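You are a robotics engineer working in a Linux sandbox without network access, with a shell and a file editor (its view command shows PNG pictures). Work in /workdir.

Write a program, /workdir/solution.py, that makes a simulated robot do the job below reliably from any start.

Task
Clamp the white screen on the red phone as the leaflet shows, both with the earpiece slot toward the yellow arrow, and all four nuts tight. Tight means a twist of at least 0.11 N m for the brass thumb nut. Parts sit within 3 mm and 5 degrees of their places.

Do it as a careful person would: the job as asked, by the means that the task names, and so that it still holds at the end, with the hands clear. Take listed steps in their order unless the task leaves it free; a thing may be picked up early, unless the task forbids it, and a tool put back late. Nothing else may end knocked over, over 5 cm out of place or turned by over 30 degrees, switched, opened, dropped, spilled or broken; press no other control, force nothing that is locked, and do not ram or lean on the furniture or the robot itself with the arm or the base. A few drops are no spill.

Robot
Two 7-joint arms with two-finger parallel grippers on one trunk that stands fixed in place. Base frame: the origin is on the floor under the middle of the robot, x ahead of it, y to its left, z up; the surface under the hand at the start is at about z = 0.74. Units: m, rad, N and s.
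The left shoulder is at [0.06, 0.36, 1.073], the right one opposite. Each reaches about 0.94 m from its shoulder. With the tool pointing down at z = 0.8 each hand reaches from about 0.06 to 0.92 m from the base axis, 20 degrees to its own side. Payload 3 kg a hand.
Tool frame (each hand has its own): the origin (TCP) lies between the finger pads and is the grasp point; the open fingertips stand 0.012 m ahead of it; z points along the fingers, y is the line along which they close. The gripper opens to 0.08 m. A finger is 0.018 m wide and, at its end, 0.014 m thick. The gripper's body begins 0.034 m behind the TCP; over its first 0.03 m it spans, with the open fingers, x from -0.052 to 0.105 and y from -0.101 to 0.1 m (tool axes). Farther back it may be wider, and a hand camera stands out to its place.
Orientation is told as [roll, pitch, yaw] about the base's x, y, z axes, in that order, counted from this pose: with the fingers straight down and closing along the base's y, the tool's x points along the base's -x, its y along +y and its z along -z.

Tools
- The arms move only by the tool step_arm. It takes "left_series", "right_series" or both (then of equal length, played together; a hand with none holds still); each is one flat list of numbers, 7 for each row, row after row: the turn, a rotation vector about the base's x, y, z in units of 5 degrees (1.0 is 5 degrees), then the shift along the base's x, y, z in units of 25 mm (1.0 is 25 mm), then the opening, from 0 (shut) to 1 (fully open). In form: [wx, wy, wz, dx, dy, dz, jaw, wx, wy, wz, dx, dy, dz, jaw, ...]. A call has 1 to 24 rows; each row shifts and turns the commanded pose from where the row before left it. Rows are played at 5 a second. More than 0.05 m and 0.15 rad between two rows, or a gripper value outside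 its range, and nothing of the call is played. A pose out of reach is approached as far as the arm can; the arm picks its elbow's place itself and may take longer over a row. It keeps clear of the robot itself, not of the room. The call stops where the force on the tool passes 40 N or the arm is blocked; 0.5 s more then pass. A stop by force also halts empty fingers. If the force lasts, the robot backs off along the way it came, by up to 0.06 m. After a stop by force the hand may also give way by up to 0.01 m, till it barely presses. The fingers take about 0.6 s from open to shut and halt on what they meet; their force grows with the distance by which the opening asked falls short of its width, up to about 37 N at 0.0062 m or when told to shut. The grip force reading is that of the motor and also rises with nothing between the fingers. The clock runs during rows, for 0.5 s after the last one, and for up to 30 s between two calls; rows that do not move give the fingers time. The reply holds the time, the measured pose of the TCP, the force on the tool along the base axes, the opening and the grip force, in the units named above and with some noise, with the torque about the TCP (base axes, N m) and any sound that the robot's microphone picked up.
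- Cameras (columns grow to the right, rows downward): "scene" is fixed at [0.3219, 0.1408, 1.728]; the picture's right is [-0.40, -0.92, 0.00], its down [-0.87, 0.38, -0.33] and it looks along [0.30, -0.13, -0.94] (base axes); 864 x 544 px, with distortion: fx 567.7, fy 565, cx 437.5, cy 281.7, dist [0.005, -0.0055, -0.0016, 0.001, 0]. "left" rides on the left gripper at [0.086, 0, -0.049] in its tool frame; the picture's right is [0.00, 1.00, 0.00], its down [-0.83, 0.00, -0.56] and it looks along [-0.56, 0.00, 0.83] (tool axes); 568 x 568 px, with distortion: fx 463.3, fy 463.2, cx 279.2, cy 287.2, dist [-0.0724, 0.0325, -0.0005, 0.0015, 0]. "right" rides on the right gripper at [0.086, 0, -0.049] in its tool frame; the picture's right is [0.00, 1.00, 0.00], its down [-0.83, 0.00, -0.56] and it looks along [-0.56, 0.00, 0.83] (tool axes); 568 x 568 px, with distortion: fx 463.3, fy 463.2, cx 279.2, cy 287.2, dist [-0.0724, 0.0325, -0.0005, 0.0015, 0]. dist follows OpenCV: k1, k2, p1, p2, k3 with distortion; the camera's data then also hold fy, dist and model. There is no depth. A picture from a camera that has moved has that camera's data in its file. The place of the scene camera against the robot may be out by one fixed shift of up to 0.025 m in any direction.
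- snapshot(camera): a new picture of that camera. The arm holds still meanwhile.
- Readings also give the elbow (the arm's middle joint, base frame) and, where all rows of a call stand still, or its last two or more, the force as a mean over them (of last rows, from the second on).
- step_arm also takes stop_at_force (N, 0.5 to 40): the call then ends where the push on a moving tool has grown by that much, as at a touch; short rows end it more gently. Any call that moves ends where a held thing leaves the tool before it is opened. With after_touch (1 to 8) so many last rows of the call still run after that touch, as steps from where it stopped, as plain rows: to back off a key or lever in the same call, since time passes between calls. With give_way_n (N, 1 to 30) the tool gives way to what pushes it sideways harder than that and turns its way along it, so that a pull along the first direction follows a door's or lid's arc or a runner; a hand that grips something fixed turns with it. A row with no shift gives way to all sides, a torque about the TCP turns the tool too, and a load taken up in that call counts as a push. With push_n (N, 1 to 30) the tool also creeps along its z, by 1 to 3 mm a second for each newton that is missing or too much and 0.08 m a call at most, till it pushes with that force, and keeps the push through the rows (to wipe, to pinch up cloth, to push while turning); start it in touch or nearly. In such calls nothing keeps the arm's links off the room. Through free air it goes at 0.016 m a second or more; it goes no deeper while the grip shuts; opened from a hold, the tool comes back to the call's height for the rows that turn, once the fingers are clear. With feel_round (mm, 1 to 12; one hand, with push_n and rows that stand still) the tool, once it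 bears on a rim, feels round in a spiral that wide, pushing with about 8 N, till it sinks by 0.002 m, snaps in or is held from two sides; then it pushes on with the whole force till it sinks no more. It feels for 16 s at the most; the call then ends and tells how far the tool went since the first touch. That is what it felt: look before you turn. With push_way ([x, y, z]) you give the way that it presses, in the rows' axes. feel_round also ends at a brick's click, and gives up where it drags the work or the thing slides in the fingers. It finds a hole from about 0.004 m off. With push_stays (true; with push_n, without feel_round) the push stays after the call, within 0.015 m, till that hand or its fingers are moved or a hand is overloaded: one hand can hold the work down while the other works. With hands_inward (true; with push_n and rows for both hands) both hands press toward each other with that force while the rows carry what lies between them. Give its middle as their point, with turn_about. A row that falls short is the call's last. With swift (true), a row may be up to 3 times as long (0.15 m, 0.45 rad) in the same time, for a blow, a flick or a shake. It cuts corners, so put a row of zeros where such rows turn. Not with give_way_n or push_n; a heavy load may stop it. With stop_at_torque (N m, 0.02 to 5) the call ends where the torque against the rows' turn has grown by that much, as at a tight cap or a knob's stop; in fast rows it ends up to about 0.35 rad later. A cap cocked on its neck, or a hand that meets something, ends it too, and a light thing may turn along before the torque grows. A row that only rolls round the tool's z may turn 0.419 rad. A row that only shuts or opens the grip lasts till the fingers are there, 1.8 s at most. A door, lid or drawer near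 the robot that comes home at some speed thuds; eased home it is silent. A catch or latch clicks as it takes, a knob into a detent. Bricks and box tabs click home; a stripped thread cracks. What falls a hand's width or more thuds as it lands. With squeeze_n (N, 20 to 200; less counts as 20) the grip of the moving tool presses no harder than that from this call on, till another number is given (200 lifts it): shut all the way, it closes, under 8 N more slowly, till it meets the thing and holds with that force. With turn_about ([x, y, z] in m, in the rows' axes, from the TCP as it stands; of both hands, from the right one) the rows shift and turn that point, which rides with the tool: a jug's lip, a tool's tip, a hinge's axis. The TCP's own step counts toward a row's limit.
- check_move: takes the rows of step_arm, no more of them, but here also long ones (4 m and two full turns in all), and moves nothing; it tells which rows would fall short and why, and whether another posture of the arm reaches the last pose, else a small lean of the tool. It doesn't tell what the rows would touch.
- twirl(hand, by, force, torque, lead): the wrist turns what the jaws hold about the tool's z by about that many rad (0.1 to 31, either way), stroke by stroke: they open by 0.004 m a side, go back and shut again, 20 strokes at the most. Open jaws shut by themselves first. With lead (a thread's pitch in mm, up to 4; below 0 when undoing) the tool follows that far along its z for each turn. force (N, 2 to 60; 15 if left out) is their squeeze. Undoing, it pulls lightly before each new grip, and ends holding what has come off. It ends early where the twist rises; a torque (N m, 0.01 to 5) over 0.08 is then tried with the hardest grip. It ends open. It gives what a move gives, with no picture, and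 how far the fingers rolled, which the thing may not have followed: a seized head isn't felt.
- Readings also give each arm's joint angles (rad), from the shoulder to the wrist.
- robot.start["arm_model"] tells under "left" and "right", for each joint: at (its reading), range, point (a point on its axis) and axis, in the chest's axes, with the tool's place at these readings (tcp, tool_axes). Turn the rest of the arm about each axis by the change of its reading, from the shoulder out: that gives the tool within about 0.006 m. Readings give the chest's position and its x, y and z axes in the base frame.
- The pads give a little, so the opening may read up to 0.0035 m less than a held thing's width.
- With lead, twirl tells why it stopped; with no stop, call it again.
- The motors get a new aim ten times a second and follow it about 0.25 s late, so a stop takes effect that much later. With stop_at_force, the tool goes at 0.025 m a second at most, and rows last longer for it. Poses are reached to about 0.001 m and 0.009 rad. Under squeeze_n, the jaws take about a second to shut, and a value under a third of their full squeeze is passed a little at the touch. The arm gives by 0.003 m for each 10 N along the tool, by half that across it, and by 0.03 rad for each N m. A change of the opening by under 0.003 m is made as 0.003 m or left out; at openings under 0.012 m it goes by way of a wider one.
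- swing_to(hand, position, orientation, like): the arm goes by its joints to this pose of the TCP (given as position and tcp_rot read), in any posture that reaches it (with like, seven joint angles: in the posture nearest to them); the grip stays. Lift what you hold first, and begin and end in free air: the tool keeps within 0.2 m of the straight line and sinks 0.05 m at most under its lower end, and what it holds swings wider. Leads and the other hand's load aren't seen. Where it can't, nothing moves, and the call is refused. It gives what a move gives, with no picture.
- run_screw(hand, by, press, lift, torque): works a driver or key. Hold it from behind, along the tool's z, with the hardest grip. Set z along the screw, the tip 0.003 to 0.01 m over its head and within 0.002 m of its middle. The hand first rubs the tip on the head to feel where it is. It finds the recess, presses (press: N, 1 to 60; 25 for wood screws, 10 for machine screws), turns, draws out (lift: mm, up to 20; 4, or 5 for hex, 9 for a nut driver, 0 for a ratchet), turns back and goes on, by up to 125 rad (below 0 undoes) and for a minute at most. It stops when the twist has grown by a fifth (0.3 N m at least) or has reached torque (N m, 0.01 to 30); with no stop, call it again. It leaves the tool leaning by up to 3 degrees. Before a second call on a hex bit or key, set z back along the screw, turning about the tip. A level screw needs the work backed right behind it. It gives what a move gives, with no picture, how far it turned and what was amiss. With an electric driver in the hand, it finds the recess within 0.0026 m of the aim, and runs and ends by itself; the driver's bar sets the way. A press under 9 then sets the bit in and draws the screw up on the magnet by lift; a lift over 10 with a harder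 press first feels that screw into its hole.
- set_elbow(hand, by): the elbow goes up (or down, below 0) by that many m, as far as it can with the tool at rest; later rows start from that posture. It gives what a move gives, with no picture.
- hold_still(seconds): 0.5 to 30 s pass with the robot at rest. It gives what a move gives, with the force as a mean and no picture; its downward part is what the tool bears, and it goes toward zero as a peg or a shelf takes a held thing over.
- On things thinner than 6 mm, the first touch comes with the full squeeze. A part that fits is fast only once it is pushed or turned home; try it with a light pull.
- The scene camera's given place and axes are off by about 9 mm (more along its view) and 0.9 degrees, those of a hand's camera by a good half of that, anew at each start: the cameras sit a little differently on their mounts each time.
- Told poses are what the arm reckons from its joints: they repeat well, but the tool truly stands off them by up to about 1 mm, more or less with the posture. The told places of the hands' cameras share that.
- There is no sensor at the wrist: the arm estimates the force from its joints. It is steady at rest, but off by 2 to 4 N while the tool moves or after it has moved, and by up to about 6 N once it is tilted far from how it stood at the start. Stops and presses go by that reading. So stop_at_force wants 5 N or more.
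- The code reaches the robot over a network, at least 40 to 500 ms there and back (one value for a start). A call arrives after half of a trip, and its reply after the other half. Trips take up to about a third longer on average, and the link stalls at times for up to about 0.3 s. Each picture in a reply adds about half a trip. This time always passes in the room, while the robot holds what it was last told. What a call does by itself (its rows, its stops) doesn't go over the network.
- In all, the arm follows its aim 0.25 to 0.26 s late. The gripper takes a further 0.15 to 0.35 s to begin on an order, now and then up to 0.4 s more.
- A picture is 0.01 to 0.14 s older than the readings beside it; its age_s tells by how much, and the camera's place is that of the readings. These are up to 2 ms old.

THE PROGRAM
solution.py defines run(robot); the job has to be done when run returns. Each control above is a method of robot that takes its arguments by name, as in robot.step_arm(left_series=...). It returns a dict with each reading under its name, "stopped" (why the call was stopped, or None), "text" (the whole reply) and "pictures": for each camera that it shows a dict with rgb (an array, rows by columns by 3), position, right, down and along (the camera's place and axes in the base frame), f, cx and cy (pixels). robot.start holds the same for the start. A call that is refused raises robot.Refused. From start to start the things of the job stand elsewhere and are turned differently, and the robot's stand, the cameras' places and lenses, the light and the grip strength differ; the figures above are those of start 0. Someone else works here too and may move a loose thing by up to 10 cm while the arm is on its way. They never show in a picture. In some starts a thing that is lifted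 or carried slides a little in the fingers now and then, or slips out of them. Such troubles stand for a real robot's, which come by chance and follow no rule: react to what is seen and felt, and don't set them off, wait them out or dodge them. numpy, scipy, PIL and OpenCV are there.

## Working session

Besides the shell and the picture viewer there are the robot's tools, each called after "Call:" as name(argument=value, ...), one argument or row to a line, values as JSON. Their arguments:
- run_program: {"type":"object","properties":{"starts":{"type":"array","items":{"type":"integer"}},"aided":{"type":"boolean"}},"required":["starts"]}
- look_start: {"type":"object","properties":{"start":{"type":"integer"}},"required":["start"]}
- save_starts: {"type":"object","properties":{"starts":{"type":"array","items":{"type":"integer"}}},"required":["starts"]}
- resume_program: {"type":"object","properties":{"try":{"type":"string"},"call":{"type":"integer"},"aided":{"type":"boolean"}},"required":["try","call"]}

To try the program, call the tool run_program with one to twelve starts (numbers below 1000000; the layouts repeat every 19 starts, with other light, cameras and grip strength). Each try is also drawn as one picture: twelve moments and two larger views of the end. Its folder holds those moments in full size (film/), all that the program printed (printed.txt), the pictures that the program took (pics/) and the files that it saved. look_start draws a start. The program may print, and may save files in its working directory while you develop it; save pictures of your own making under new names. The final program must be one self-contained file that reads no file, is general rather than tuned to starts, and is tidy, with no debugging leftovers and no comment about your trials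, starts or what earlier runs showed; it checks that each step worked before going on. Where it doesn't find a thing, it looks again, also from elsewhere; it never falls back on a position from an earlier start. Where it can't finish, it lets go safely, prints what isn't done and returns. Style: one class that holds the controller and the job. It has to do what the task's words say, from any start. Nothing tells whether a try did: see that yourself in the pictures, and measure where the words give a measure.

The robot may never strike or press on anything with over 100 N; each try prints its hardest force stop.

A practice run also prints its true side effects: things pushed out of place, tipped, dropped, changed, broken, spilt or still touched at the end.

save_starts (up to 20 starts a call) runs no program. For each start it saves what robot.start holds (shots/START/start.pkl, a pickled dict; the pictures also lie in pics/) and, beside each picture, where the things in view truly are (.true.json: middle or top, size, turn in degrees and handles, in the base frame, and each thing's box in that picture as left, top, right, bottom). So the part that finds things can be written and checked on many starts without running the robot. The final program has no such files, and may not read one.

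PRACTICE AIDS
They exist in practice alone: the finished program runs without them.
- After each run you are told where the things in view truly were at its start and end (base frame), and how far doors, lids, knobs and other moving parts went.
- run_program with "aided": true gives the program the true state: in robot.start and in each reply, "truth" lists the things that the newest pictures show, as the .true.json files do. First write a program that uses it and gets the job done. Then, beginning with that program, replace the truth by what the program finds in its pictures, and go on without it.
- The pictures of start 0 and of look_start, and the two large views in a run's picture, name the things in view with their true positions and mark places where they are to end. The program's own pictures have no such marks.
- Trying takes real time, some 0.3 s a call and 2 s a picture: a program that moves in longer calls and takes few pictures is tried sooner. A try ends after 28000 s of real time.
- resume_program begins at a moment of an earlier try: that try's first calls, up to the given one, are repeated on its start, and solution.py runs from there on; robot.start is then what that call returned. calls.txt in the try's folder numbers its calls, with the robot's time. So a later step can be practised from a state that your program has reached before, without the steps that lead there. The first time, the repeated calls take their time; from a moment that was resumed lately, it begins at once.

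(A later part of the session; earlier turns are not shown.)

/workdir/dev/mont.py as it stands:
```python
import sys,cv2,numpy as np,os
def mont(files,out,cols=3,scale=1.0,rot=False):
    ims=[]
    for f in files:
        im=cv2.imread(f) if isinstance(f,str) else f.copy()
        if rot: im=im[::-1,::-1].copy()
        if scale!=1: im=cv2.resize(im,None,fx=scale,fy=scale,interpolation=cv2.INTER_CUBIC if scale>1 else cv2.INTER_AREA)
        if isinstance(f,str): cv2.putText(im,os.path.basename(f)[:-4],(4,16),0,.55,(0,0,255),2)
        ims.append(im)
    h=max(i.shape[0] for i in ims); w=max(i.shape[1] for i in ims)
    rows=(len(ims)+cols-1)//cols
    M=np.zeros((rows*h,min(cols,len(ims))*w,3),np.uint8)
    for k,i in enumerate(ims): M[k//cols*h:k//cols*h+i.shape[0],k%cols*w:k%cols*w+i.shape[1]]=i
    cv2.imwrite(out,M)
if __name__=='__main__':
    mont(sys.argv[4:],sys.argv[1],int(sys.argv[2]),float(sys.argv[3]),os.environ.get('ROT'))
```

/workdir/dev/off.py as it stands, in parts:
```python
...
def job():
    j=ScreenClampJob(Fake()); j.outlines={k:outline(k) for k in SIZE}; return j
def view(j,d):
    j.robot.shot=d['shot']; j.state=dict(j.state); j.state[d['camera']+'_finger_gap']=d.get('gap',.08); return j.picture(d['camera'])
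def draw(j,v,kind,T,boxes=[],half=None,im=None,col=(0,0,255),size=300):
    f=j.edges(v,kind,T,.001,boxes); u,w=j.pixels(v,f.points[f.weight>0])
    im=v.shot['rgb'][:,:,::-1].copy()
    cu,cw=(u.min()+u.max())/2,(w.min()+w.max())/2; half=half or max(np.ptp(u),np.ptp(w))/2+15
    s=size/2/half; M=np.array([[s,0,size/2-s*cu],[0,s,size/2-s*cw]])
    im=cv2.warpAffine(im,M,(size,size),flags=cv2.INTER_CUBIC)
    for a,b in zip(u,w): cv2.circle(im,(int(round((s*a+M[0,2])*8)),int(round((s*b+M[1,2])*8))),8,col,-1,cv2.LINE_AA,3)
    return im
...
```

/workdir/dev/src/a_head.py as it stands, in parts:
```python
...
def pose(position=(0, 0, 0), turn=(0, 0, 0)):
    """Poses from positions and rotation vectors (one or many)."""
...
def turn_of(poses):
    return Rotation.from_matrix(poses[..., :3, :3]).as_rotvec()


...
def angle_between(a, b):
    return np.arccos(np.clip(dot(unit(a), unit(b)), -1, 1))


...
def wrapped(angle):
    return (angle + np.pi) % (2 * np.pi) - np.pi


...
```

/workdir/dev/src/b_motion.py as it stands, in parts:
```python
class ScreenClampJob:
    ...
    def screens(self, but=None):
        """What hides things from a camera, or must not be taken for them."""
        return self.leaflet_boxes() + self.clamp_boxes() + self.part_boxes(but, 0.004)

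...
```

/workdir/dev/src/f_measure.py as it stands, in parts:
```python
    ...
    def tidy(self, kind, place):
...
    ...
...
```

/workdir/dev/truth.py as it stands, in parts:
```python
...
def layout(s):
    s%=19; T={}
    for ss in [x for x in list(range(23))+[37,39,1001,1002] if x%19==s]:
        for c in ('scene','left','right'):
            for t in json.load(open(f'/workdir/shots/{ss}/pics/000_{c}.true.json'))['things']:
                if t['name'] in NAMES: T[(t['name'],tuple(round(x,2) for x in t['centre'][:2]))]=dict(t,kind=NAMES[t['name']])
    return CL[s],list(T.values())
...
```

```bash
cd /workdir/dev/src; cat f_measure.py g_plan.py
```

```text
    # ----------------------------------------------------------- finding things

    @staticmethod
    def stances(kind, place):
        """The ways that a kind of part may lie near a level pose."""
        if kind == "nut":
            leaning = [pose(turn=way * UP) @ pose(turn=(0, tilt, 0))
                       for tilt in (0.7, np.pi / 2, np.pi - 0.7) for way in np.arange(10) * np.pi / 5]
            return [place @ turn for turn in (np.eye(4), pose(turn=(0, np.pi, 0)), *leaning)]
        if kind == "bar":
            return [place @ pose((0, aside, 0), turn) for aside in (0, -0.007, 0.007)
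                    for turn in ((0, 0, 0), (np.pi / 2, 0, 0), (0.4, 0, 0), (-0.4, 0, 0), (0, 0.2, 0), (0, -0.2, 0))]
        return [place @ pose(turn=end * UP) @ pose(turn=turn) for end in (0, np.pi)[:1 + (kind in FRONT_MARK)]
                for turn in ((0, 0, 0), (0.3, 0, 0), (-0.3, 0, 0), (0, 0.2, 0), (0, -0.2, 0))]

    def identify(self, kind, guesses, views, boxes):
        """The best fit of a lying part to two views, from several first guesses."""
        leeway = (0.15, 0.15, 0.1, 0.006, 0.006, 0.006)

        def fitted(guess, reaches):
            place, support = self.fit(kind, guess, views, leeway, reaches, boxes)
            points = carried(np.linalg.inv(self.clamp) @ place, self.outlines[kind][:, 0])
            sunk = np.max(self.floor_height(points) - points[:, 2])
            return place, support - 30 * np.clip(sunk - 0.003, 0, 0.005)

        reaches = (0.003, 0.002, 0.001) if kind == "nut" else (0.006, 0.004, 0.003, 0.002, 0.001)
        fits = sorted((fitted(guess, reaches) for guess in guesses), key=lambda fit: -fit[1])
        place, support = max((fitted(place, (0.002, 0.001, 0.001)) for place, _ in fits[:3]), key=lambda fit: fit[1])
        return self.front_forward(kind, place, views), support

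    def tidy(self, kind, place):
        """A fitted pose in the clamp's frame, right side up, and level where it lies on a level surface."""
        place = np.linalg.inv(self.clamp) @ place
        if kind == "nut":
            axis = place[:3, 2]
            place = (pose(place[:3, 3], np.arctan2(axis[1], axis[0]) * UP)
                     @ pose(turn=(0, angle_between(axis, UP), 0)))
        elif place[2, 2] < 0:
            place = place @ pose(turn=(np.pi, 0, 0))
        if angle_between(place[:3, 2], UP) < (0.12 if kind == "nut" else 0.05):
            floor = self.floor_height(place[:3, 3])
            for level in (floor, floor + SIZE["rest"][2])[:1 + (kind in LAYERS)]:
                if abs(place[2, 3] - SIZE[kind][2] / 2 - level) < 0.0028:
                    return pose((*place[:2, 3], level + SIZE[kind][2] / 2), np.arctan2(place[1, 0], place[0, 0]) * UP)
        return place

    def locate(self, part, views):
        """Where the views show a part near its last place: its pose and how well it fits."""
        kind, boxes, last = part.kind, self.screens(part), self.clamp @ part.pose
        best = self.identify(kind, [last], views, boxes)
        if best[1] > SURE + 0.1 and part.measured:
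            return best
        floor = self.clamp[2, 3] + (0.006 if kind == "bar" else 0.011)
        over_clamp = np.all(np.abs(part.pose[:2, 3]) < (0.13, 0.1))
        for height in (floor, floor + 0.018, floor + 0.036)[:1 + 2 * over_clamp]:
            near, tried = np.array([*last[:2, 3], height]), []
            found = [hit for view in views for hit in self.spot(view, kind, near, (0.14, 0.14), boxes, 2)]
            for score, place in sorted(found, key=lambda hit: -hit[0]):
                if score > 0.3 and all(length(place[:3, 3] - other) > 0.006 for other in tried):
                    tried.append(place[:3, 3])
                    fit = self.identify(kind, self.stances(kind, shifted(place, -0.003 * UP)), views, boxes)
                    if fit[1] - length(fit[0][:3, 3] - last[:3, 3]) > best[1] - length(best[0][:3, 3] - last[:3, 3]):
                        best = fit
            if best[1] > SURE:
                break
        return best

    def glance(self, target, distance, earlier=(), but=None):
        """A picture of the target with the working hand's camera, or with the other's if it is too far."""
        for hand in sorted(SIDE, key=lambda hand: (hand != self.hand, -SIDE[hand] * target[1])):
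            goal = self.viewpoint(hand, target, distance, earlier, but)
            if goal is not None:
                self.use(hand)
                self.gap[hand] = FULL_GAP
                self.travel(goal)
                return self.picture()
        return None

    def look(self, part):
        """Measure a part from two sides; False if it isn't near its last place."""
        views = []
        for distance in (0.22, 0.19, 0.27, 0.22, 0.19):
            target = (self.clamp @ part.pose)[:3, 3]
            view = self.glance(target, distance, views, part)
            if view is None:
                continue
            views.append(view)
            if len(views) > 1:
                place, support = self.locate(part, views[-2:])
                if support > LIKELY:
                    part.pose = self.tidy(part.kind, place)
                part.measured = support > SURE and length(place[:3, 3] - target) < 0.035
                if part.measured:
                    return True
                if len(views) > 2 and support < LIKELY:
                    break
        return False

    def candidates(self, view, kind, centre, half, but=None):
        """Likely places of a kind of part in one wide view, the best first, in the clamp's frame."""
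        boxes, found = self.screens(but), []
        centre = np.array([*centre[:2], self.clamp[2, 3] + (0.006 if kind == "bar" else 0.011)])
        for score, place in self.spot(view, kind, centre, half, boxes, COUNT[kind] + 3):
            place, support = self.fit(kind, shifted(place, -0.002 * UP), [view], (1e-4, 1e-4, 0.1, 0.01, 0.01, 0.002),
                                      (0.005, 0.004, 0.003, 0.002), boxes)
            place = self.front_forward(kind, place, [view])
            if score > 0.3 and support > (0.35 if kind == "bar" else 0.2):
                found.append((score * support, np.linalg.inv(self.clamp) @ place))
        return [place for _, place in sorted(found, key=lambda hit: -hit[0])]

    def overview(self):
        if self.hand:
            self.park(self.hand)
        return self.picture("scene")

    def search(self, part):
        """Look for a part all over the bench: from above, then with the hands' cameras."""
        part.pose = None
        stops = [None] + [carried(self.clamp, (x, y, 0)) for y in (0.05, -0.2) for x in (0.25, 0.0, -0.25)]
        for stop in stops:
            view = self.overview() if stop is None else self.glance(stop, 0.36)
            if view is None:
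                continue
            centre, half = (carried(self.clamp, (0, -0.06, 0)), (0.33, 0.44)) if stop is None else (stop, (0.2, 0.2))
            for place in self.candidates(view, part.kind, centre, half, part)[:2]:
                part.pose, part.measured = place, False
                if self.look(part):
                    return
                part.pose = None
        raise LookupError(f"the {part.kind} is not to be found")

    def clamp_in(self, view, centre, half):
        """The clamp's pose as one view shows it, or None."""
        fits = []
        for _, place in self.spot(view, "clamp", centre, half, [], 3):
            place, _ = self.fit("clamp", shifted(place, -SIZE["clamp"][2] * UP), [view],
                                (1e-4, 1e-4, 0.1, 0.01, 0.01, 0.003), (0.01, 0.008, 0.006, 0.004, 0.003), [])
            fits.append(self.fit("clamp", self.front_forward("clamp", place, [view]), [view],
                                 (1e-4, 1e-4, 0.1, 0.01, 0.01, 0.01), (0.004, 0.003, 0.002, 0.002), []))
        place, support = max(fits, key=lambda fit: fit[1], default=(None, 0))
        return place if support > LIKELY else None

    def find_clamp(self, scene):
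        """A first place for the clamp: from the scene camera, else from above with the hands' cameras."""
        level = TABLE_HEIGHT + BOARD_THICKNESS
        middle = np.array([0.68, 0.0, level + SIZE["clamp"][2]])
        place = self.clamp_in(scene, middle, (0.3, 0.45))
        for y in (0.1, -0.1, 0.3, -0.3):
            if place is None:
                self.use("left" if y > 0 else "right")
                self.free_move(shifted(heading(0.0), (0.55, y, 1.05)))
                place = self.clamp_in(self.picture(), middle, (0.3, 0.45))
        if place is None:
            raise LookupError("the clamp is not to be found")
        self.clamp = pose((*place[:2, 3], level), turn_of(place))

    def calibrate(self, hand):
        """Look at the clamp from all round: that gives its place for this arm and the camera's on the hand."""
        self.use(hand)
        views, place = [], None
        for distance in (0.27, 0.22, 0.22, 0.22, 0.22, 0.3, 0.25, 0.2):
            goal = self.viewpoint(hand, carried(self.clamp, (0, 0, 0.02)), distance, views)
            if goal is None:
                continue
            self.travel(goal)
            views.append(self.picture())
            if place is None:
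                place = self.clamp_in(views[-1], carried(self.clamp, (0, 0, SIZE["clamp"][2])), (0.16, 0.16))
                self.clamp = self.clamp if place is None else pose((*place[:2, 3], self.clamp[2, 3]), turn_of(place))
            if len(views) >= 5:
                self.lens[hand] = np.eye(4)
                fitted, support = self.fit("clamp", self.clamp, views, (0.002, 0.002, 0.05, 0.01, 0.01, 0.002),
                                           (0.014, 0.012, 0.009, 0.006, 0.004, 0.003, 0.002, 0.001, 0.001), [],
                                           (0.02, 0.02, 0.02, 0.008, 0.008, 0.008))
                if support > SURE:
                    self.clamp = self.clamp_for[hand] = pose(fitted[:3, 3], turn_of(fitted)[2] * UP)
                    return
        raise LookupError(f"the {hand} camera gets no good view of the clamp")

    def survey(self):
        """Find the clamp, correct all three cameras on it, and note roughly where the parts lie."""
        for hand in SIDE:
            self.park(hand)
        scene = self.picture("scene")
        self.find_clamp(scene)
        for hand in reversed(SIDE):
            self.calibrate(hand)
        place = self.clamp_in(scene, carried(self.clamp, (0, 0, SIZE["clamp"][2])), (0.16, 0.16))
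        if place is not None:
            eye = self.eye(scene)
            self.lens["scene"] = np.linalg.inv(eye) @ self.clamp @ np.linalg.inv(place) @ eye
        for kind in ("green pad", "orange pad", "screen", "phone", "plate", "bar", "nut"):
            places = self.candidates(scene, kind, carried(self.clamp, (0, -0.05, 0)), (0.29, 0.42))
            for place in (places + [None] * COUNT[kind])[:COUNT[kind]]:
                self.parts.append(SimpleNamespace(kind=kind, pose=place, hold=None, measured=False, seat=None))
        for part in self.parts:
            if part.pose is None:
                self.search(part)
            if part.kind in LAYERS:
                self.rests.append(pose((*part.pose[:2, 3], SIZE["rest"][2] / 2), turn_of(part.pose)[2] * UP))

    # ----------------------------------------------------------------- planning

    def grasps(self, kind, place, plain=False):
        """Ways to take a lying part, each with the pose that the part then has in the tool."""
        size = np.array(SIZE[kind])
        on_side = kind == "bar" and abs(place[2, 1]) > abs(place[2, 2])
        across, width = (place[:3, 2], size[2]) if on_side else (place[:3, 1], size[1])
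        base, slope = np.arctan2(place[1, 0], place[0, 0]), np.arcsin(across[2])
        if kind == "nut":
            base = np.arctan2(-place[0, 1], place[1, 1])
            skews, slides, rolls = np.arange(12) * np.pi / 12, (0,), (0,)
            depths = (0.003 if place[2, 2] > 0.95 else 0.006,)
        elif kind == "bar":
            skews, slides = (0, -0.35, 0.35, -0.6, 0.6, -0.8, 0.8, -0.95, 0.95), (0, -0.018, 0.018, -0.036, 0.036)
            rolls, depths = {0, round(slope, 1), -0.12, 0.12}, ((0.0055, 0.0) if on_side else (0.003, 0.001))
        else:
            skews, slides, rolls = (0,), (0, -0.015, 0.015, -0.03, 0.03, -0.042, 0.042), {0, round(slope, 1)}
            depths = {max(size[2] / 2 - 0.0015, 0.002), size[2] / 2 - 0.001}
        pitches = (0, -0.17, 0.17, -0.33, 0.33, 0.5, 0.66)
        if plain:
            skews, slides, rolls, pitches = (skews[::3] if kind == "nut" else (0,)), (0,), (0,), (0,)
        end, skew, slide, pitch, roll, depth = np.array(list(product((1, -1), skews, slides, pitches, rolls, depths))).T
        tools = heading(base + skew + np.pi * (end < 0), pitch, roll * end)
        closing = tools[:, :3, 1]
        if kind == "nut":
            across = unit(closing - np.outer(closing @ place[:3, 2], place[:3, 2]))
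        turn = swing(across * np.sign(dot(across, closing))[:, None], closing)
        askew = length(turn)
        point = place[:3, 3] + np.outer(slide, place[:3, 0])
        gap = np.minimum(width / np.cos(askew) + 0.018 * np.tan(askew) + 0.014, FULL_GAP)
        tilt = np.abs(tools[:, 2, :3])
        rise = tilt[:, 2] * TIP + tilt[:, 0] * 0.009 + np.abs(roll * end - slope * end) * (gap / 2 + 0.014) - depth
        tools = shifted(tools, point + np.outer(rise, UP))
        after = pose(point, turn) @ pose(-point) @ place
        cost = 2 * np.abs(pitch) + 15 * np.abs(slide) + 3 * askew + 2 * np.abs(roll) - 100 * depth
        good = (askew < (1.0 if kind == "bar" else 0.3)) & (rise < TIP + (0.006 if kind != "nut" else 0.01))
        return SimpleNamespace(tool=tools[good], hold=(np.linalg.inv(tools) @ after)[good], after=after[good],
                               gap=gap[good], cost=cost[good], askew=askew[good], width=width)

    def strain(self, hand, tools, gap, boxes, tips=0.0004):
        """What it costs to put a hand at each of the poses; infinite where it can't be."""
        cost = np.full(len(tools), np.inf)
        good = np.flatnonzero(self.reaches(hand, tools))
        tools, gap = tools[good], np.broadcast_to(gap, cost.shape)[good]
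        if len(good):
            arm = self.posture(hand, tools)
            tip_floor, floor = self.hand_room(hand, tools, gap, boxes[:2])
            tip, rest = self.hand_room(hand, tools, gap, boxes[2:])
            tight = np.maximum(1 - rest / 0.01, 0) + np.maximum(1 - tip / 0.004, 0) + np.maximum(1 - floor / 0.005, 0)
            cost[good] = np.where((np.minimum(tip, tip_floor) > tips) & (np.minimum(rest, floor) > 0),
                                  tight + 0.1 * np.abs(arm.twist) + 0.3 * np.maximum(1 - arm.spare / 0.03, 0), np.inf)
        return cost

    def takes(self, hand, part, place, boxes, plain=False):
        """The grasps of a part that a hand can make, the best first."""
        grasps = self.grasps(part.kind, place, plain)
        cost = grasps.cost + self.strain(hand, grasps.tool, grasps.gap, boxes) + 0.3 * (hand != self.hand)
        cost += 2 * (grasps.askew > 0.3) * (room(grasps.after, np.array(SIZE[part.kind]) / 2, boxes[2:]) < 0.002)
        order = [i for i in np.argsort(cost) if np.isfinite(cost[i])]
        return [SimpleNamespace(hand=hand, tool=grasps.tool[i], hold=grasps.hold[i], gap=grasps.gap[i],
                                width=grasps.width, askew=grasps.askew[i], cost=cost[i]) for i in order]

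    def transfer(self, takes, goals, boxes):
        """The best pair of a grasp and a goal, or None. A goal is a pose for the part and its cost."""
        if not takes:
            return None
        hand, holds = takes[0].hand, np.array([take.hold for take in takes])
        tools = (np.array([goal.pose for goal in goals]) @ np.linalg.inv(holds)[:, None]).reshape(-1, 4, 4)
        cost = np.add.outer([take.cost for take in takes], [goal.cost for goal in goals]).ravel()
        cost += self.strain(hand, tools, takes[0].width + 0.008, boxes, -0.001)
        yaws = self.posture(hand, np.array([take.tool for take in takes])).yaw
        cost += 0.05 * np.abs(self.posture(hand, tools).yaw - np.repeat(yaws, len(goals)))
        best = np.argmin(cost)
        if np.isinf(cost[best]):
            return None
        return SimpleNamespace(take=takes[best // len(goals)], goal=goals[best % len(goals)], cost=cost[best])

    def seat_of(self, kind, seat):
        """The pose of a part in one of its seats, in the clamp's frame."""
        half = SIZE[kind][2] / 2
        if kind == "nut":
            return pose((*STUDS[seat], STACK_TOP + SIZE["bar"][2] + half - 0.002))
        if kind == "bar":
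            return pose((STUDS[seat][0], 0, STACK_TOP + half), np.pi / 2 * UP)
        return pose((0, 0, SIZE["clamp"][2] + sum(SIZE[k][2] for k in LAYERS[:LAYERS.index(kind)]) + half))

    def goals(self, kind, seat):
        """The poses that will do for a part in a seat; a nut may lean a little toward a far-stretched arm."""
        place = self.seat_of(kind, seat)
        ways = 12 if kind == "nut" else 1 if kind in FRONT_MARK else 2
        return [SimpleNamespace(pose=place @ pose(turn=(lean, 0, 0)) @ pose(turn=2 * np.pi * way / ways * UP),
                                cost=30 * lean, seat=seat)
                for way in range(ways) for lean in (0, 0.015, 0.03, 0.05)[:4 if kind == "nut" else 1]]

    def in_base(self, goals):
        return [SimpleNamespace(pose=self.clamp @ goal.pose, cost=goal.cost, local=goal) for goal in goals]

    def direct(self, part, place, seat, boxes, plain=False):
        """The best way to take a part from a place straight to its seat, or None."""
        plans = []
        for hand in SIDE:
            takes = [take for take in self.takes(hand, part, place, boxes, plain) if take.askew < 0.3
                     and (take.hold[2, 2] < -0.998 if part.kind == "nut" else abs(take.hold[2, 2]) > 0.8)]
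            plans.append(self.transfer(takes[:40], self.in_base(self.goals(part.kind, seat)), boxes))
        return min(filter(None, plans), key=lambda plan: plan.cost, default=None)

    def free_spots(self, part, boxes):
        """Level poses on the bare bench with room around them, in the clamp's frame, the handiest first."""
        half = np.array(SIZE[part.kind]) / 2
        x, y, yaw = np.array(list(product(np.arange(-0.3, 0.31, 0.025), np.arange(-0.31, 0.11, 0.02),
                                          np.arange(1 if part.kind == "nut" else 4) * np.pi / 4))).T
        spots = pose(np.stack([x, y, 0 * x], -1), np.outer(yaw, UP))
        corners = np.array([(a, b, 0, 1) for a, b in product(*[(-h - 0.018, h + 0.018) for h in half[:2]])])
        floor = self.floor_height(np.einsum("nij,cj->nci", spots, corners))
        spots[:, 2, 3] = floor[:, 0] + half[2]
        clear = room(self.clamp @ spots, half, boxes[2:], 0.04)
        cost = (length(spots[:, :2, 3] - part.pose[:2, 3]) + length(spots[:, :2, 3]) - 4 * clear
                + 0.03 * (yaw % (np.pi / 2) > 0.1))
        good = (np.ptp(floor, axis=1) == 0) & (clear > 0.024)
        return spots[good][np.argsort(cost[good])]

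    def releases(self, kind, spot, tilted):
        """Poses in which to let go of a part at a spot. One that lies tilted may be left to tip the last bit."""
        if kind == "nut":
            turns = [(way * np.pi / 6, (0, tilt, 0)) for way in range(12)
                     for tilt in (0, 0.2, 0.4, 0.55, 1.6, 1.85, 2.1) if tilt == 0 or tilt < tilted - 0.3]
        else:
            turns = [(way * np.pi, (tilt, 0, 0)) for way in (0, 1)
                     for tilt in (0, 0.8, -0.8, 0.95, -0.95) if abs(tilt) < max(tilted - 0.4, 0.1)]
        goals = []
        for (way, turn), drop in product(turns, (0, 0.004, 0.008)[:3 if tilted > 0.3 else 1]):
            place = spot @ pose(turn=way * UP) @ pose(turn=turn)
            low = carried(place, self.outlines[kind][:, 0])[:, 2].min()
            place[2, 3] += spot[2, 3] - SIZE[kind][2] / 2 - low + drop
            goals.append(SimpleNamespace(pose=place, cost=4 * length(np.array(turn)) + 200 * drop, seat=None))
        return goals

    def detour(self, part, seat, boxes):
        """A way to put a part down at a spot from where it can go straight to its seat, or None."""
        place = self.clamp @ part.pose
        tilted = angle_between(place[:3, 2], UP)
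        takes = [self.takes(hand, part, place, boxes)[:60] for hand in SIDE]
        if not any(takes):
            return None
        later = boxes + self.assembly()
        for spot in self.free_spots(part, boxes)[:400]:
            if length(spot[:2, 3] - part.pose[:2, 3]) < 0.03 and tilted < 0.3:
                continue
            if not any(self.takes(hand, part, self.clamp @ spot, later, True) for hand in self.placers(part.kind, seat)):
                continue
            goals = self.in_base(self.releases(part.kind, spot, tilted))
            plans = [self.transfer(some, goals, boxes) for some in takes]
            if any(plans) and self.direct(part, self.clamp @ spot, seat, boxes, True):
                return min(filter(None, plans), key=lambda plan: plan.cost)
        return None

    def placers(self, kind, seat):
        """The hands that come near enough to a seat."""
        tool = shifted(heading(0.0), (self.clamp @ self.seat_of(kind, seat))[:3, 3] + TIP * UP)
        return [hand for hand in SIDE if self.posture(hand, tool).spare > -0.008]

    def assembly(self):
        """The room that the finished job takes up over the clamp."""
        return [block((x - 0.012, x + 0.012, -0.054, 0.054, 0, 0.067), self.clamp) for x, _ in STUDS[:2]]
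```

```bash
cd /workdir/dev/src; cat h_job.py; cd ..; cat off.py truth.py t6.py; ls
```

```text
    # ------------------------------------------------------------------ handling

    def lower(self, goal, beyond=0.0015, step=0.002):
        """Go down to a pose until something is met; returns how far above the pose the tool ended."""
        self.move(shifted(goal, -beyond * UP), step=step, stop_at_force=6)
        return self.tool()[2, 3] - goal[2, 3]

    def rise(self, by=0.0):
        """Straight up, to the height at which the fingers pass over the clamp or by that much."""
        self.aim[self.hand] = tool = self.tool()
        self.free_move(shifted(tool, UP * max(by, 0 if by else self.clamp[2, 3] + 0.09 - tool[2, 3])))

    def gripping(self):
        return self.held is not None and self.reading("finger_gap") > 0.004

    def pick(self, part, take):
        """Check from above that the part is still there, then take it."""
        self.use(take.hand)
        kind, planned = part.kind, self.clamp @ part.pose
        self.gap[self.hand] = take.gap
        self.travel(shifted(take.tool, 0.075 * UP))
        leeway = np.abs(np.array([(0.005, 0.005, 0.05), (0.003, 0.003, 0.0003)]) @ planned[:3, :3]).ravel() + 1e-4
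        place, support = self.fit(kind, planned, [self.picture()], leeway, (0.003, 0.002, 0.001, 0.001), self.screens(part))
        part.measured = False
        if support < LIKELY:
            raise RuntimeError(f"the {kind} is no longer where it was")
        turn = 0 if kind == "nut" else turn_of(place @ np.linalg.inv(planned))[2]
        change = pose((*place[:2, 3], 0), turn * UP) @ pose((*-planned[:2, 3], 0))
        part.pose = np.linalg.inv(self.clamp) @ change @ planned
        tool = change @ take.tool
        self.free_move(shifted(tool, 0.022 * UP))
        height = self.lower(tool, 0, 0.003)
        if height > 0.003:
            raise RuntimeError(f"the fingers met something beside the {kind}")
        if self.state["stopped"]:
            tool[2, 3] += height + 0.0005
        self.settle(tool)
        hold = np.linalg.inv(self.tool()) @ tool @ take.hold
        self.set_gap(0, squeeze_n=20 if kind in GENTLE else 200)
        gap = self.reading("finger_gap")
        if not take.width - 0.0045 < gap < (take.gap - 0.005 if take.askew > 0.3 else take.width + 0.002):
            raise RuntimeError(f"the fingers did not close on the {kind}")
        hold[1, 3] = take.hold[1, 3]
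        self.held, part.hold, part.seat = part, hold, None
        self.rise(0.012)

    def check_hold(self):
        """See how the held part lies in the fingers, in case it has slid."""
        part, view = self.held, self.picture()
        if not self.gripping():
            raise RuntimeError(f"the {part.kind} slipped out")
        leeway = np.abs(np.array([(0.004, 0.08, 0.004), (0.004, 0.0007, 0.002)]) @ part.hold[:3, :3]).ravel()
        fits = []
        for pitch, slide in product((0, -0.12, 0.12, -0.3, 0.3), (0, -0.004, 0.004, -0.009, 0.009)):
            guess = view.tool @ pose((slide, 0, 0), (0, pitch, 0)) @ part.hold
            fits.append(self.fit(part.kind, guess, [view], leeway, (0.003, 0.002, 0.001, 0.0006), []))
            if fits[0][1] > SURE + 0.1:
                break
        place, support = max(fits, key=lambda fit: fit[1])
        if support > LIKELY:
            change = np.linalg.inv(view.tool) @ place
            pitch = turn_of(change @ np.linalg.inv(part.hold))[1]
            part.hold = (pose((change[0, 3], part.hold[1, 3], change[2, 3]), (0, pitch, 0))
                         @ pose(turn=turn_of(part.hold)))

    def tool_for(self, goal):
        return self.clamp @ goal.pose @ np.linalg.inv(self.held.hold)

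    def let_go(self, place):
        """Open the fingers a little and rise; the part is then at the place."""
        part = self.held
        self.aim[self.hand] = self.tool()
        self.set_gap(self.reading("finger_gap") + 0.011)
        self.held, part.pose, part.measured = None, place, False
        self.move(shifted(self.aim[self.hand], 0.012 * UP), step=0.004)
        self.rise()

    def put_down(self, goal):
        """Lay the held part on the bench."""
        self.travel(shifted(self.tool_for(goal), 0.04 * UP))
        self.check_hold()
        tool = self.tool_for(goal)
        if self.posture(self.hand, tool).lean[2] > 1 or not np.isfinite(
                self.strain(self.hand, tool[None], self.reading("finger_gap"), self.obstacles(), -0.002)[0]):
            tool = shifted(self.aim[self.hand], -0.04 * UP)
        self.free_move(shifted(tool, 0.02 * UP))
        self.lower(tool, 0.0005, 0.003)
        self.let_go(np.linalg.inv(self.clamp) @ self.tool() @ self.held.hold)

    def work_in(self, tool, entry):
        """Lower the held part into its seat from the entry height, yielding sideways where it catches."""
        for _ in range(5):
            self.free_move(shifted(tool, entry * UP))
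            self.settle(shifted(tool, entry * UP))
            before = self.reading("ft_force")
            height = self.lower(tool)
            if height < 0.0025 or not self.gripping():
                return self.gripping()
            push = (self.reading("ft_force") - before) * (1, 1, 0)
            tool, entry = shifted(tool, 0.0008 * push / max(length(push), 2)), height + 0.003
        return False

    def lay_in(self, goal):
        """Put the held layer between the guides, or the held bar over its studs."""
        part = self.held
        underside = goal.pose[2, 3] - SIZE[part.kind][2] / 2
        entry = max((STUD_TOP if part.kind == "bar" else GUIDE_TOP) - underside, 0) + 0.004
        for _ in range(2):
            self.travel(shifted(self.tool_for(goal), (STUD_TOP + 0.012 - underside) * UP))
            self.check_hold()
            tool = self.tool_for(goal)
            if np.isinf(self.strain(self.hand, tool[None], self.reading("finger_gap") + 0.008, self.obstacles(), -0.003)[0]):
                raise RuntimeError(f"the {part.kind} has slid too far in the fingers")
            if self.work_in(tool, entry):
                self.let_go(goal.pose)
                part.seat = goal.seat
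                return
            self.rise()
        raise RuntimeError(f"the {part.kind} does not go into its seat")

    def twirl(self, by, torque):
        """Turn the nut between the fingers; returns how far they rolled and whether the twist rose."""
        self.state = self.robot.twirl(hand=self.hand, by=by, force=15, torque=torque, lead=LEAD)
        self.aim[self.hand], self.gap[self.hand] = self.tool(), float(self.reading("finger_gap"))
        return self.state["fingers rolled"], "twist" in (self.state["stopped"] or "")

    def screw_on(self, goal):
        """Set the held nut on its stud and run it down until it bears."""
        nut = self.held
        entry = THREAD_START - (goal.pose[2, 3] - SIZE["nut"][2] / 2)
        self.travel(shifted(self.tool_for(goal), (entry + 0.018) * UP))
        self.check_hold()
        if abs(nut.hold[0, 3]) > 0.0025 or nut.hold[2, 2] > -0.996:
            raise RuntimeError("the nut has slid in the fingers")
        nut.hold = pose(nut.hold[:3, 3], swing(nut.hold[:3, 2], -UP)) @ pose(turn=turn_of(nut.hold))
        tool = shifted(self.tool_for(goal), entry * UP)
        self.free_move(shifted(tool, 0.009 * UP))
        self.settle(shifted(tool, 0.009 * UP))
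        if self.lower(tool, 0.001) > 0.0023:
            self.play(np.array([self.aim[self.hand]] * 3), push_n=6, feel_round=3)
            if self.tool()[2, 3] - tool[2, 3] > 0.0023:
                raise RuntimeError("the nut does not find its stud")
        self.aim[self.hand] = self.tool()
        offset = nut.hold[0, 3]
        self.held, nut.pose, nut.seat = None, goal.pose, goal.seat
        turned, bears = self.twirl(3, SNUG)
        if abs(offset) > 0.0007:
            self.settle(shifted(self.tool_over(nut), UP * (self.tool()[2, 3] - self.tool_over(nut)[2, 3])))
        for _ in range(5):
            if bears or turned > 55:
                break
            more, bears = self.twirl(25, SNUG)
            turned += more
        self.rise()

    def tool_over(self, nut):
        """The tool as it is turned now, round a nut in its seat."""
        return shifted(pose(turn=turn_of(self.tool())), (self.clamp @ nut.pose)[:3, 3] + 0.009 * UP)

    def seated(self, part):
        """Whether the cameras show a part in its seat; if not, its pose is measured anew."""
        seat = self.clamp @ part.pose
        boxes = self.leaflet_boxes() + self.clamp_boxes()
        place, support = self.fit(part.kind, seat, [self.picture()], (0.005, 0.005, 0.02, 0.001, 0.001, 0.001),
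                                  (0.002, 0.001, 0.001), boxes)
        if support < SURE:
            if not self.look(part):
                return False
            place = self.clamp @ part.pose
        error = np.linalg.inv(seat) @ place
        turn = angle_between(error[:3, 2], UP) if part.kind == "nut" else length(turn_of(error))
        if length(error[:3, 3]) > 0.0028 or turn > 0.08:
            return False
        part.pose = np.linalg.inv(self.clamp) @ seat
        return True

    def recover(self):
        """After a mishap: get the hand up and empty, and note where the part is likely to be."""
        if self.hand is None:
            return
        part = self.held
        if self.gripping():
            self.rise()
            boxes = self.obstacles()
            take = SimpleNamespace(hand=self.hand, tool=self.tool(), hold=part.hold, cost=0,
                                   width=self.reading("finger_gap"))
            tilted = angle_between((self.tool() @ part.hold)[:3, 2], UP)
            for spot in self.free_spots(part, boxes)[:100]:
                plan = self.transfer([take], self.in_base(self.releases(part.kind, spot, max(tilted, 0.8))), boxes)
                if plan:
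                    return self.put_down(plan.goal.local)
            raise LookupError(f"there is no room to put the {part.kind} down")
        if part:
            part.pose, self.held = np.linalg.inv(self.clamp) @ self.tool() @ part.hold, None
            part.pose[2, 3] = SIZE[part.kind][2] / 2
            part.measured = False
        self.aim[self.hand] = self.tool()
        self.set_gap(max(self.gap[self.hand], self.reading("finger_gap") + 0.011))
        self.rise()

    # ------------------------------------------------------------------- the job

    def loose(self, kind=None):
        return [part for part in self.parts if part.seat is None and kind in (None, part.kind)]

    def measure(self, part):
        if not part.measured and (part.pose is None or not self.look(part)):
            self.search(part)

    def plan(self, part, seat):
        boxes = self.obstacles(part)
        return self.direct(part, self.clamp @ part.pose, seat, boxes) or self.detour(part, seat, boxes)

    def carry_out(self, part, plan):
        self.pick(part, plan.take)
        goal = plan.goal.local
        if goal.seat is None:
            self.put_down(goal)
        elif part.kind == "nut":
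            self.screw_on(goal)
        else:
            self.lay_in(goal)

    def choose(self, kind, seat):
        """The loose part of a kind that is easiest to bring to a seat, and the hand to look at it with."""
        options = []
        for part in self.loose(kind):
            if part.pose is None:
                self.search(part)
            place, boxes = self.clamp @ part.pose, self.obstacles(part)
            plan = self.direct(part, place, seat, boxes)
            takes = [take for hand in SIDE for take in self.takes(hand, part, place, boxes)[:1]]
            take = plan.take if plan else min(takes, key=lambda take: take.cost, default=None)
            cost = plan.cost - 0.5 * part.measured if plan else 20 + take.cost if take else 100
            options.append((cost, part, take.hand if take else self.hand))
        return min(options, key=lambda option: option[0])[1:]

    def make_room(self, part):
        """Put aside the nearest loose part that can be moved, since this one can't be taken."""
        others = [other for other in self.loose() if other is not part and other.pose is not None]
        for other in sorted(others, key=lambda other: length(other.pose[:2, 3] - part.pose[:2, 3]))[:2]:
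            if length(other.pose[:2, 3] - part.pose[:2, 3]) < 0.14:
                self.measure(other)
                plan = self.detour(other, 0, self.obstacles(other) + [self.part_box(part, 0.03)])
                if plan:
                    return self.carry_out(other, plan)
        raise LookupError(f"the hands can't get at the {part.kind}")

    def install(self, kind, seat):
        """Bring a part of a kind to a seat, by way of a better place if need be, and check it."""
        for _ in range(10):
            try:
                part, hand = self.choose(kind, seat)
                if hand:
                    self.use(hand)
                self.measure(part)
                plan = self.plan(part, seat)
                if plan is None:
                    self.make_room(part)
                    continue
                self.carry_out(part, plan)
                if part.seat is not None:
                    if self.seated(part):
                        return
                    part.seat = None
                    print(f"the {kind} is not in its seat")
            except RuntimeError as mishap:
                print(mishap)
                self.recover()
        raise LookupError(f"the {kind} could not be fitted")

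    def free_the_nuts(self):
        """Move any nut that the hands would no longer get at once the clamp is full."""
        for nut in self.loose("nut"):
            for _ in range(3):
                later = self.obstacles(nut) + self.assembly()
                takes = [take for hand in SIDE for take in self.takes(hand, nut, self.clamp @ nut.pose, later)]
                if takes and min(take.cost for take in takes) < 2.0:
                    break
                try:
                    self.measure(nut)
                    plan = self.detour(nut, 0, self.obstacles(nut))
                    if plan is None:
                        break
                    self.carry_out(nut, plan)
                except RuntimeError as mishap:
                    print(mishap)
                    self.recover()

    def tighten(self, nut):
        """Tighten a seated nut; returns how far it went, or None if the twist did not rise."""
        hold = pose((0, 0, 0.009)) @ DOWN
        takes = [SimpleNamespace(hand=hand, tool=self.aim[hand], hold=hold, width=SIZE["nut"][0],
                                 cost=0.3 * (hand != self.hand)) for hand in SIDE]
        goals = self.in_base(self.goals("nut", nut.seat))
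        plan = min(filter(None, (self.transfer([take], goals, self.obstacles(nut)) for take in takes)),
                   key=lambda plan: plan.cost)
        self.use(plan.take.hand)
        tool = self.clamp @ plan.goal.local.pose @ np.linalg.inv(hold)
        self.gap[self.hand] = SIZE["nut"][0] + 0.012
        self.travel(shifted(tool, 0.025 * UP))
        if self.lower(tool, 0, 0.004) > 0.003:
            raise RuntimeError("the fingers met something beside a nut")
        self.settle(tool)
        turned, tight = self.twirl(8, TIGHT)
        self.rise()
        return turned if tight else None

    def tighten_all(self):
        """Go round the nuts crosswise until none of them gives any more."""
        nuts = sorted((part for part in self.parts if part.kind == "nut"), key=lambda nut: nut.seat)
        for _ in range(4):
            turns = [self.tighten(nut) for nut in nuts]
            if all(turn is not None and turn < 0.5 for turn in turns):
                return
        raise LookupError("not all nuts come tight")

    def run(self):
        steps = [("finding the clamp and the parts", self.survey), ("freeing the nuts", self.free_the_nuts)]
        steps += [(f"fitting the {kind}" + f" no. {seat + 1}" * (count > 1), partial(self.install, kind, seat))
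                  for kind, count in COUNT.items() for seat in range(count)]
        steps.append(("tightening the nuts", self.tighten_all))
        try:
            while steps:
                steps[0][1]()
                print("done:", steps.pop(0)[0])
        except (LookupError, RuntimeError, self.robot.Refused) as trouble:
            print(f"stopped, since {trouble}; not done: " + ", ".join(name for name, _ in steps))
        self.finish()

    def finish(self):
        if self.hand:
            self.recover()
            self.park(self.hand)


def run(robot):
    ScreenClampJob(robot).run()
import pickle,sys,os,time
sys.path.insert(0,'/workdir/dev')
from mont import mont
import truth
def source():
    d='/workdir/dev/src/'
    return ''.join(open(d+f).read() for f in sorted(os.listdir(d),key=lambda f:f.replace('_','0')) if f.endswith('.py'))
exec(compile(source(),'job','exec'))
np.set_printoptions(precision=4,suppress=True,linewidth=170)
class Fake:
    def __init__(s): s.start=pickle.load(open('/workdir/shots/0/start.pkl','rb'))
    def snapshot(s,camera): return {'pictures':{camera:s.shot}}
def job():
    j=ScreenClampJob(Fake()); j.outlines={k:outline(k) for k in SIZE}; return j
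def view(j,d):
    j.robot.shot=d['shot']; j.state=dict(j.state); j.state[d['camera']+'_finger_gap']=d.get('gap',.08); return j.picture(d['camera'])
def draw(j,v,kind,T,boxes=[],half=None,im=None,col=(0,0,255),size=300):
    f=j.edges(v,kind,T,.001,boxes); u,w=j.pixels(v,f.points[f.weight>0])
    im=v.shot['rgb'][:,:,::-1].copy()
    cu,cw=(u.min()+u.max())/2,(w.min()+w.max())/2; half=half or max(np.ptp(u),np.ptp(w))/2+15
    s=size/2/half; M=np.array([[s,0,size/2-s*cu],[0,s,size/2-s*cw]])
    im=cv2.warpAffine(im,M,(size,size),flags=cv2.INTER_CUBIC)
    for a,b in zip(u,w): cv2.circle(im,(int(round((s*a+M[0,2])*8)),int(round((s*b+M[1,2])*8))),8,col,-1,cv2.LINE_AA,3)
    return im
def ortho(j,v,T,hx,hy,z,res):
    X,Y=np.meshgrid(np.arange(-hx,hx,res),np.arange(hy,-hy,-res))
    u,w=j.pixels(v,carried(T,np.stack([X,Y,0*X+z],-1)))
    return cv2.remap(v.shot['rgb'],u,w,cv2.INTER_CUBIC)[:,:,::-1].copy()
import json,os,re
CL={**{k:(.669,0) for k in (0,4,7,10,11)},**{k:(.669,.05) for k in (2,6,9,13,14,15,16,17)},3:(.669,.1),8:(.669,-.05),12:(.669,-.05),5:(.719,0),1:(.769,.15),18:(.769,.1)}
NAMES={'green rubber pad':'green pad','red phone body':'phone','white phone screen':'screen','orange rubber pad':'orange pad','aluminium pressure plate':'plate','black clamp bar':'bar','brass thumb nut':'nut'}
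def layout(s):
    s%=19; T={}
    for ss in [x for x in list(range(23))+[37,39,1001,1002] if x%19==s]:
        for c in ('scene','left','right'):
            for t in json.load(open(f'/workdir/shots/{ss}/pics/000_{c}.true.json'))['things']:
                if t['name'] in NAMES: T[(t['name'],tuple(round(x,2) for x in t['centre'][:2]))]=dict(t,kind=NAMES[t['name']])
    return CL[s],list(T.values())
def start_number(): return int(re.search(r'start(\d+)',os.getcwd()).group(1))
if __name__=='__main__': print([len(layout(s)[1]) for s in range(19)])
exec(open('/workdir/dev/off.py').read())
ims=[]
for s in (1,2,4,13):
    D=pickle.load(open(f'/workdir/runs/011_start{s}/data.pkl','rb')); j=job(); c,T=truth.layout(s); C={}; C0=pose((c[0],c[1],.746),(0,0,-np.pi/2))
    for h in SIDE:
        V=[view(j,d) for d in D if d['tag']==('clamp',h)]
        C[h],sup=j.fit('clamp',C0,V,(.002,.002,.05,.01,.01,.002),(.014,.012,.009,.006,.004,.003,.002,.001,.001),[],(.02,)*3+(.008,)*3)
    for t in T: j.parts.append(SimpleNamespace(kind=t['kind'],t=t,pose=np.linalg.inv(C0)@pose(t['centre'],(0,0,np.radians(t['yaw']+(90 if t['kind']=='bar' else 0))))))
    for p in j.parts:
        t=p.t; k=p.kind; V=[view(j,d) for d in D if d['tag']==(k,tuple(t['centre']))]; j.clamp=C[V[0].camera]; t0=time.time()
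        boxes=j.leaflet_boxes()+j.clamp_boxes()+j.part_boxes(p,.004)
        near=np.array([*t['centre'][:2],.746+(.012 if k!='bar' else .006)])+(.005,-.004,0); out=''
        for n,g in enumerate(j.guesses(k,near,V,boxes)):
            g=shifted(g,(0,0,-.005 if k=='nut' else -.002))
            Q,sup=j.identify(k,j.stances(k,g),V,boxes); e=((C0@np.linalg.inv(j.clamp)@Q)[:3,3]-t['centre'])*1000
            if n==0: out+=f" {np.round(e,1)} tilt {np.degrees(angle_between(Q[:3,2],UP)):.0f}/{t['tilt']} sup {sup:.2f}"
            else: out+=f' ({sup:.2f})'
            if n==0 and (t['tilt'] or sup<.5): ims+= [draw(j,v,k,Q,boxes,size=230) for v in V]
        print(s,k,out,round(time.time()-t0,1))
mont(ims,'dev/m1.png',8)
__pycache__
a.png
b.png
cal0.npy
collect.py
fit0.py
lib0.py
m0.png
m1.png
m2.png
m3.png
m4.png
mont.py
off.py
src
t1.py
t2.py
t3.py
t4.py
t5.py
t6.py
truth.py
```

```bash
cd /workdir; cat > dev/t6.py <<'EOF'
exec(open('/workdir/dev/off.py').read())
ims=[]; rng=np.random.default_rng(0)
for s in (1,2,4,13):
    D=pickle.load(open(f'/workdir/runs/011_start{s}/data.pkl','rb')); j=job(); c,T=truth.layout(s); C={}; C0=pose((c[0],c[1],.746),(0,0,-np.pi/2))
    for h in SIDE:
        V=[view(j,d) for d in D if d['tag']==('clamp',h)]
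        C[h],sup=j.fit('clamp',C0,V,(.002,.002,.05,.01,.01,.002),(.014,.012,.009,.006,.004,.003,.002,.001,.001),[],(.02,)*3+(.008,)*3)
    for t in T:
        c=np.array(t['centre'])+(*rng.normal(0,.003,2),0); c[2]=.746+(.004 if t['kind']=='bar' else .009)
        j.parts.append(SimpleNamespace(kind=t['kind'],t=t,measured=False,seat=None,hold=None,pose=np.linalg.inv(C0)@pose(c,(0,0,np.radians(t['yaw']+(90 if t['kind']=='bar' else 0))+rng.normal(0,.05)))))
    for p in j.parts:
        t=p.t; k=p.kind; V=[view(j,d) for d in D if d['tag']==(k,tuple(t['centre']))]; j.clamp=C[V[0].camera]; t0=time.time()
        Q,sup=j.locate(p,V[-2:]); L=j.tidy(k,Q); e=((C0@L)[:3,3]-t['centre'])*1000
        yaw=np.degrees(wrapped(turn_of(C0@L)[2]-np.radians(t['yaw']+(90 if t['kind']=='bar' else 0))))
        print(s,k,f" {np.round(e,1)} yaw {yaw:.1f} tilt {np.degrees(angle_between(L[:3,2],UP)):.0f}/{t['tilt']} sup {sup:.2f}",round(time.time()-t0,1))
        if (t['tilt'] or sup<.55): ims+= [draw(j,v,k,Q,j.screens(p),size=200) for v in V[-2:]]
mont(ims,'dev/m1.png',8)
EOF
python3 dev/t6.py; grep -n "rolled" -r runs/00[6-9]*/printed.txt runs/010*/printed.txt | head -5; cat runs/007_start0/calls.txt | grep -i twirl | head
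```

```text
1 green pad  [ 0.1 -0.3  0.5] yaw 180.0 tilt 0/0 sup 0.56 0.7
1 phone  [ 0.3 -0.4  0. ] yaw 0.1 tilt 0/0 sup 0.61 0.9
1 screen  [ 0.3 -0.3 -0.5] yaw -0.0 tilt 0/0 sup 0.80 1.0
1 orange pad  [ 0.1 -0.4  0.5] yaw -180.0 tilt 0/0 sup 0.63 0.7
1 plate  [-0.3  0.3  0. ] yaw 180.0 tilt 0/0 sup 0.74 0.9
1 bar  [0.8 0.3 0.5] yaw 179.2 tilt 0/0 sup 0.65 1.8
1 bar  [0.8 0.2 1. ] yaw 179.5 tilt 3/0 sup 0.62 1.4
1 nut  [ 0.3 -0.3  0.5] yaw 124.1 tilt 0/0 sup 0.63 0.4
1 nut  [0.2 0.1 0.5] yaw -44.8 tilt 0/0 sup 0.65 0.4
1 nut  [ 0.2 -0.5  0.5] yaw 67.1 tilt 0/0 sup 0.65 0.4
1 nut  [ 0.2 -1.1  0.1] yaw 143.6 tilt 94/90 sup 0.45 0.4
2 green pad  [-0.8  0.1  0.5] yaw 179.9 tilt 0/0 sup 0.61 0.6
2 phone  [-0.4 -0.1  0. ] yaw 0.1 tilt 0/0 sup 0.66 0.8
2 screen  [-1.  -0.2 -0.5] yaw -0.1 tilt 0/0 sup 0.83 1.1
2 orange pad  [-0.4  0.1  0.5] yaw -0.0 tilt 0/0 sup 0.73 0.7
2 plate  [-0.8  0.5  0. ] yaw -179.8 tilt 0/0 sup 0.77 0.9
2 bar  [  1.8 -12.4  -5.9] yaw -1.1 tilt 72/0 sup 0.53 1.7
2 bar  [-0.2  0.5  0.3] yaw -0.5 tilt 11/13 sup 0.60 1.7
2 nut  [-0.2  0.8  0.5] yaw 169.1 tilt 0/0 sup 0.68 0.4
2 nut  [-0.4 -1.  -0.9] yaw 118.5 tilt 38/41 sup 0.65 0.4
2 nut  [-0.1 -0.9  0.5] yaw -166.5 tilt 0/0 sup 0.69 0.4
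2 nut  [-0.3  0.2 -0.5] yaw 46.1 tilt 0/0 sup 0.66 0.4
4 green pad  [-0.   0.   0.5] yaw 0.0 tilt 0/0 sup 0.61 0.6
4 phone  [ 1.4 -0.9  0. ] yaw 0.1 tilt 0/0 sup 0.65 0.7
4 screen  [-0.1  0.  -0.5] yaw 0.0 tilt 0/0 sup 0.84 1.1
4 orange pad  [1.4 0.1 0.5] yaw 179.8 tilt 0/0 sup 0.71 0.6
4 plate  [-0.2 -0.1  0. ] yaw -179.8 tilt 0/0 sup 0.76 0.8
4 bar  [0.9 0.8 0.5] yaw 179.7 tilt 0/0 sup 0.61 1.3
4 bar  [2.1 1.2 0.5] yaw 179.9 tilt 0/0 sup 0.62 1.3
4 nut  [ 0.2 -1.4  0.5] yaw 9.6 tilt 0/0 sup 0.62 0.3
4 nut  [0.7 0.1 0.5] yaw -21.7 tilt 0/0 sup 0.62 0.4
4 nut  [ 0.2 -0.3  0.5] yaw -76.2 tilt 0/0 sup 0.60 0.3
4 nut  [ 0.3 -0.7 -0.7] yaw 17.3 tilt 42/41 sup 0.65 0.7
13 green pad  [-0.6 -0.5  0.5] yaw -0.1 tilt 0/0 sup 0.63 0.7
13 phone  [-0.7 -0.3  0. ] yaw 0.1 tilt 0/0 sup 0.69 0.8
13 screen  [-0.6  0.  -0.5] yaw -0.0 tilt 0/0 sup 0.84 1.0
13 orange pad  [-0.4  0.2  0.5] yaw -179.9 tilt 0/0 sup 0.74 0.7
13 plate  [-0.5 -0.1  0. ] yaw -179.8 tilt 0/0 sup 0.74 0.9
13 bar  [-0.3 -0.3  0.5] yaw 179.7 tilt 0/0 sup 0.69 1.4
13 bar  [-0.5  0.2 -0.2] yaw 162.3 tilt 88/90 sup 0.68 1.4
13 nut  [-0.2  0.5  0.5] yaw -92.3 tilt 0/0 sup 0.72 0.4
13 nut  [-0.9 -0.3  0.5] yaw -48.2 tilt 0/0 sup 0.69 0.4
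13 nut  [0.  0.  0.5] yaw 73.0 tilt 0/0 sup 0.71 0.4
13 nut  [-0.7 -0.1  0.5] yaw -85.1 tilt 0/0 sup 0.65 0.8
runs/007_start0/printed.txt:15:     ['stops so far: 1, the hardest at 40 N', 'fingers rolled: 17.453', 'strokes: 7']
runs/007_start0/printed.txt:18:     ['stops so far: 1, the hardest at 40 N', 'fingers rolled: 15.708', 'strokes: 6']
runs/007_start0/printed.txt:21:     ['stops so far: 1, the hardest at 40 N', 'fingers rolled: 5.166', 'strokes: 4', 'stopped: the twist at the wrist rose to the torque asked for']
runs/007_start0/printed.txt:36:     ['stops so far: 1, the hardest at 40 N', 'fingers rolled: 1.571', 'strokes: 2', 'stopped: the grip shut on nothing']
runs/007_start0/printed.txt:39:     ['stops so far: 1, the hardest at 40 N', 'fingers rolled: 0.0', 'strokes: 0', 'stopped: the jaws are shut, and hold nothing']
187 313.6 s twirl
189 377.6 s twirl
191 416.1 s twirl
210 456.9 s twirl
212 459.8 s twirl
214 462.8 s twirl
216 465.8 s twirl
218 468.9 s twirl
239 560.9 s twirl
241 624.0 s twirl
```

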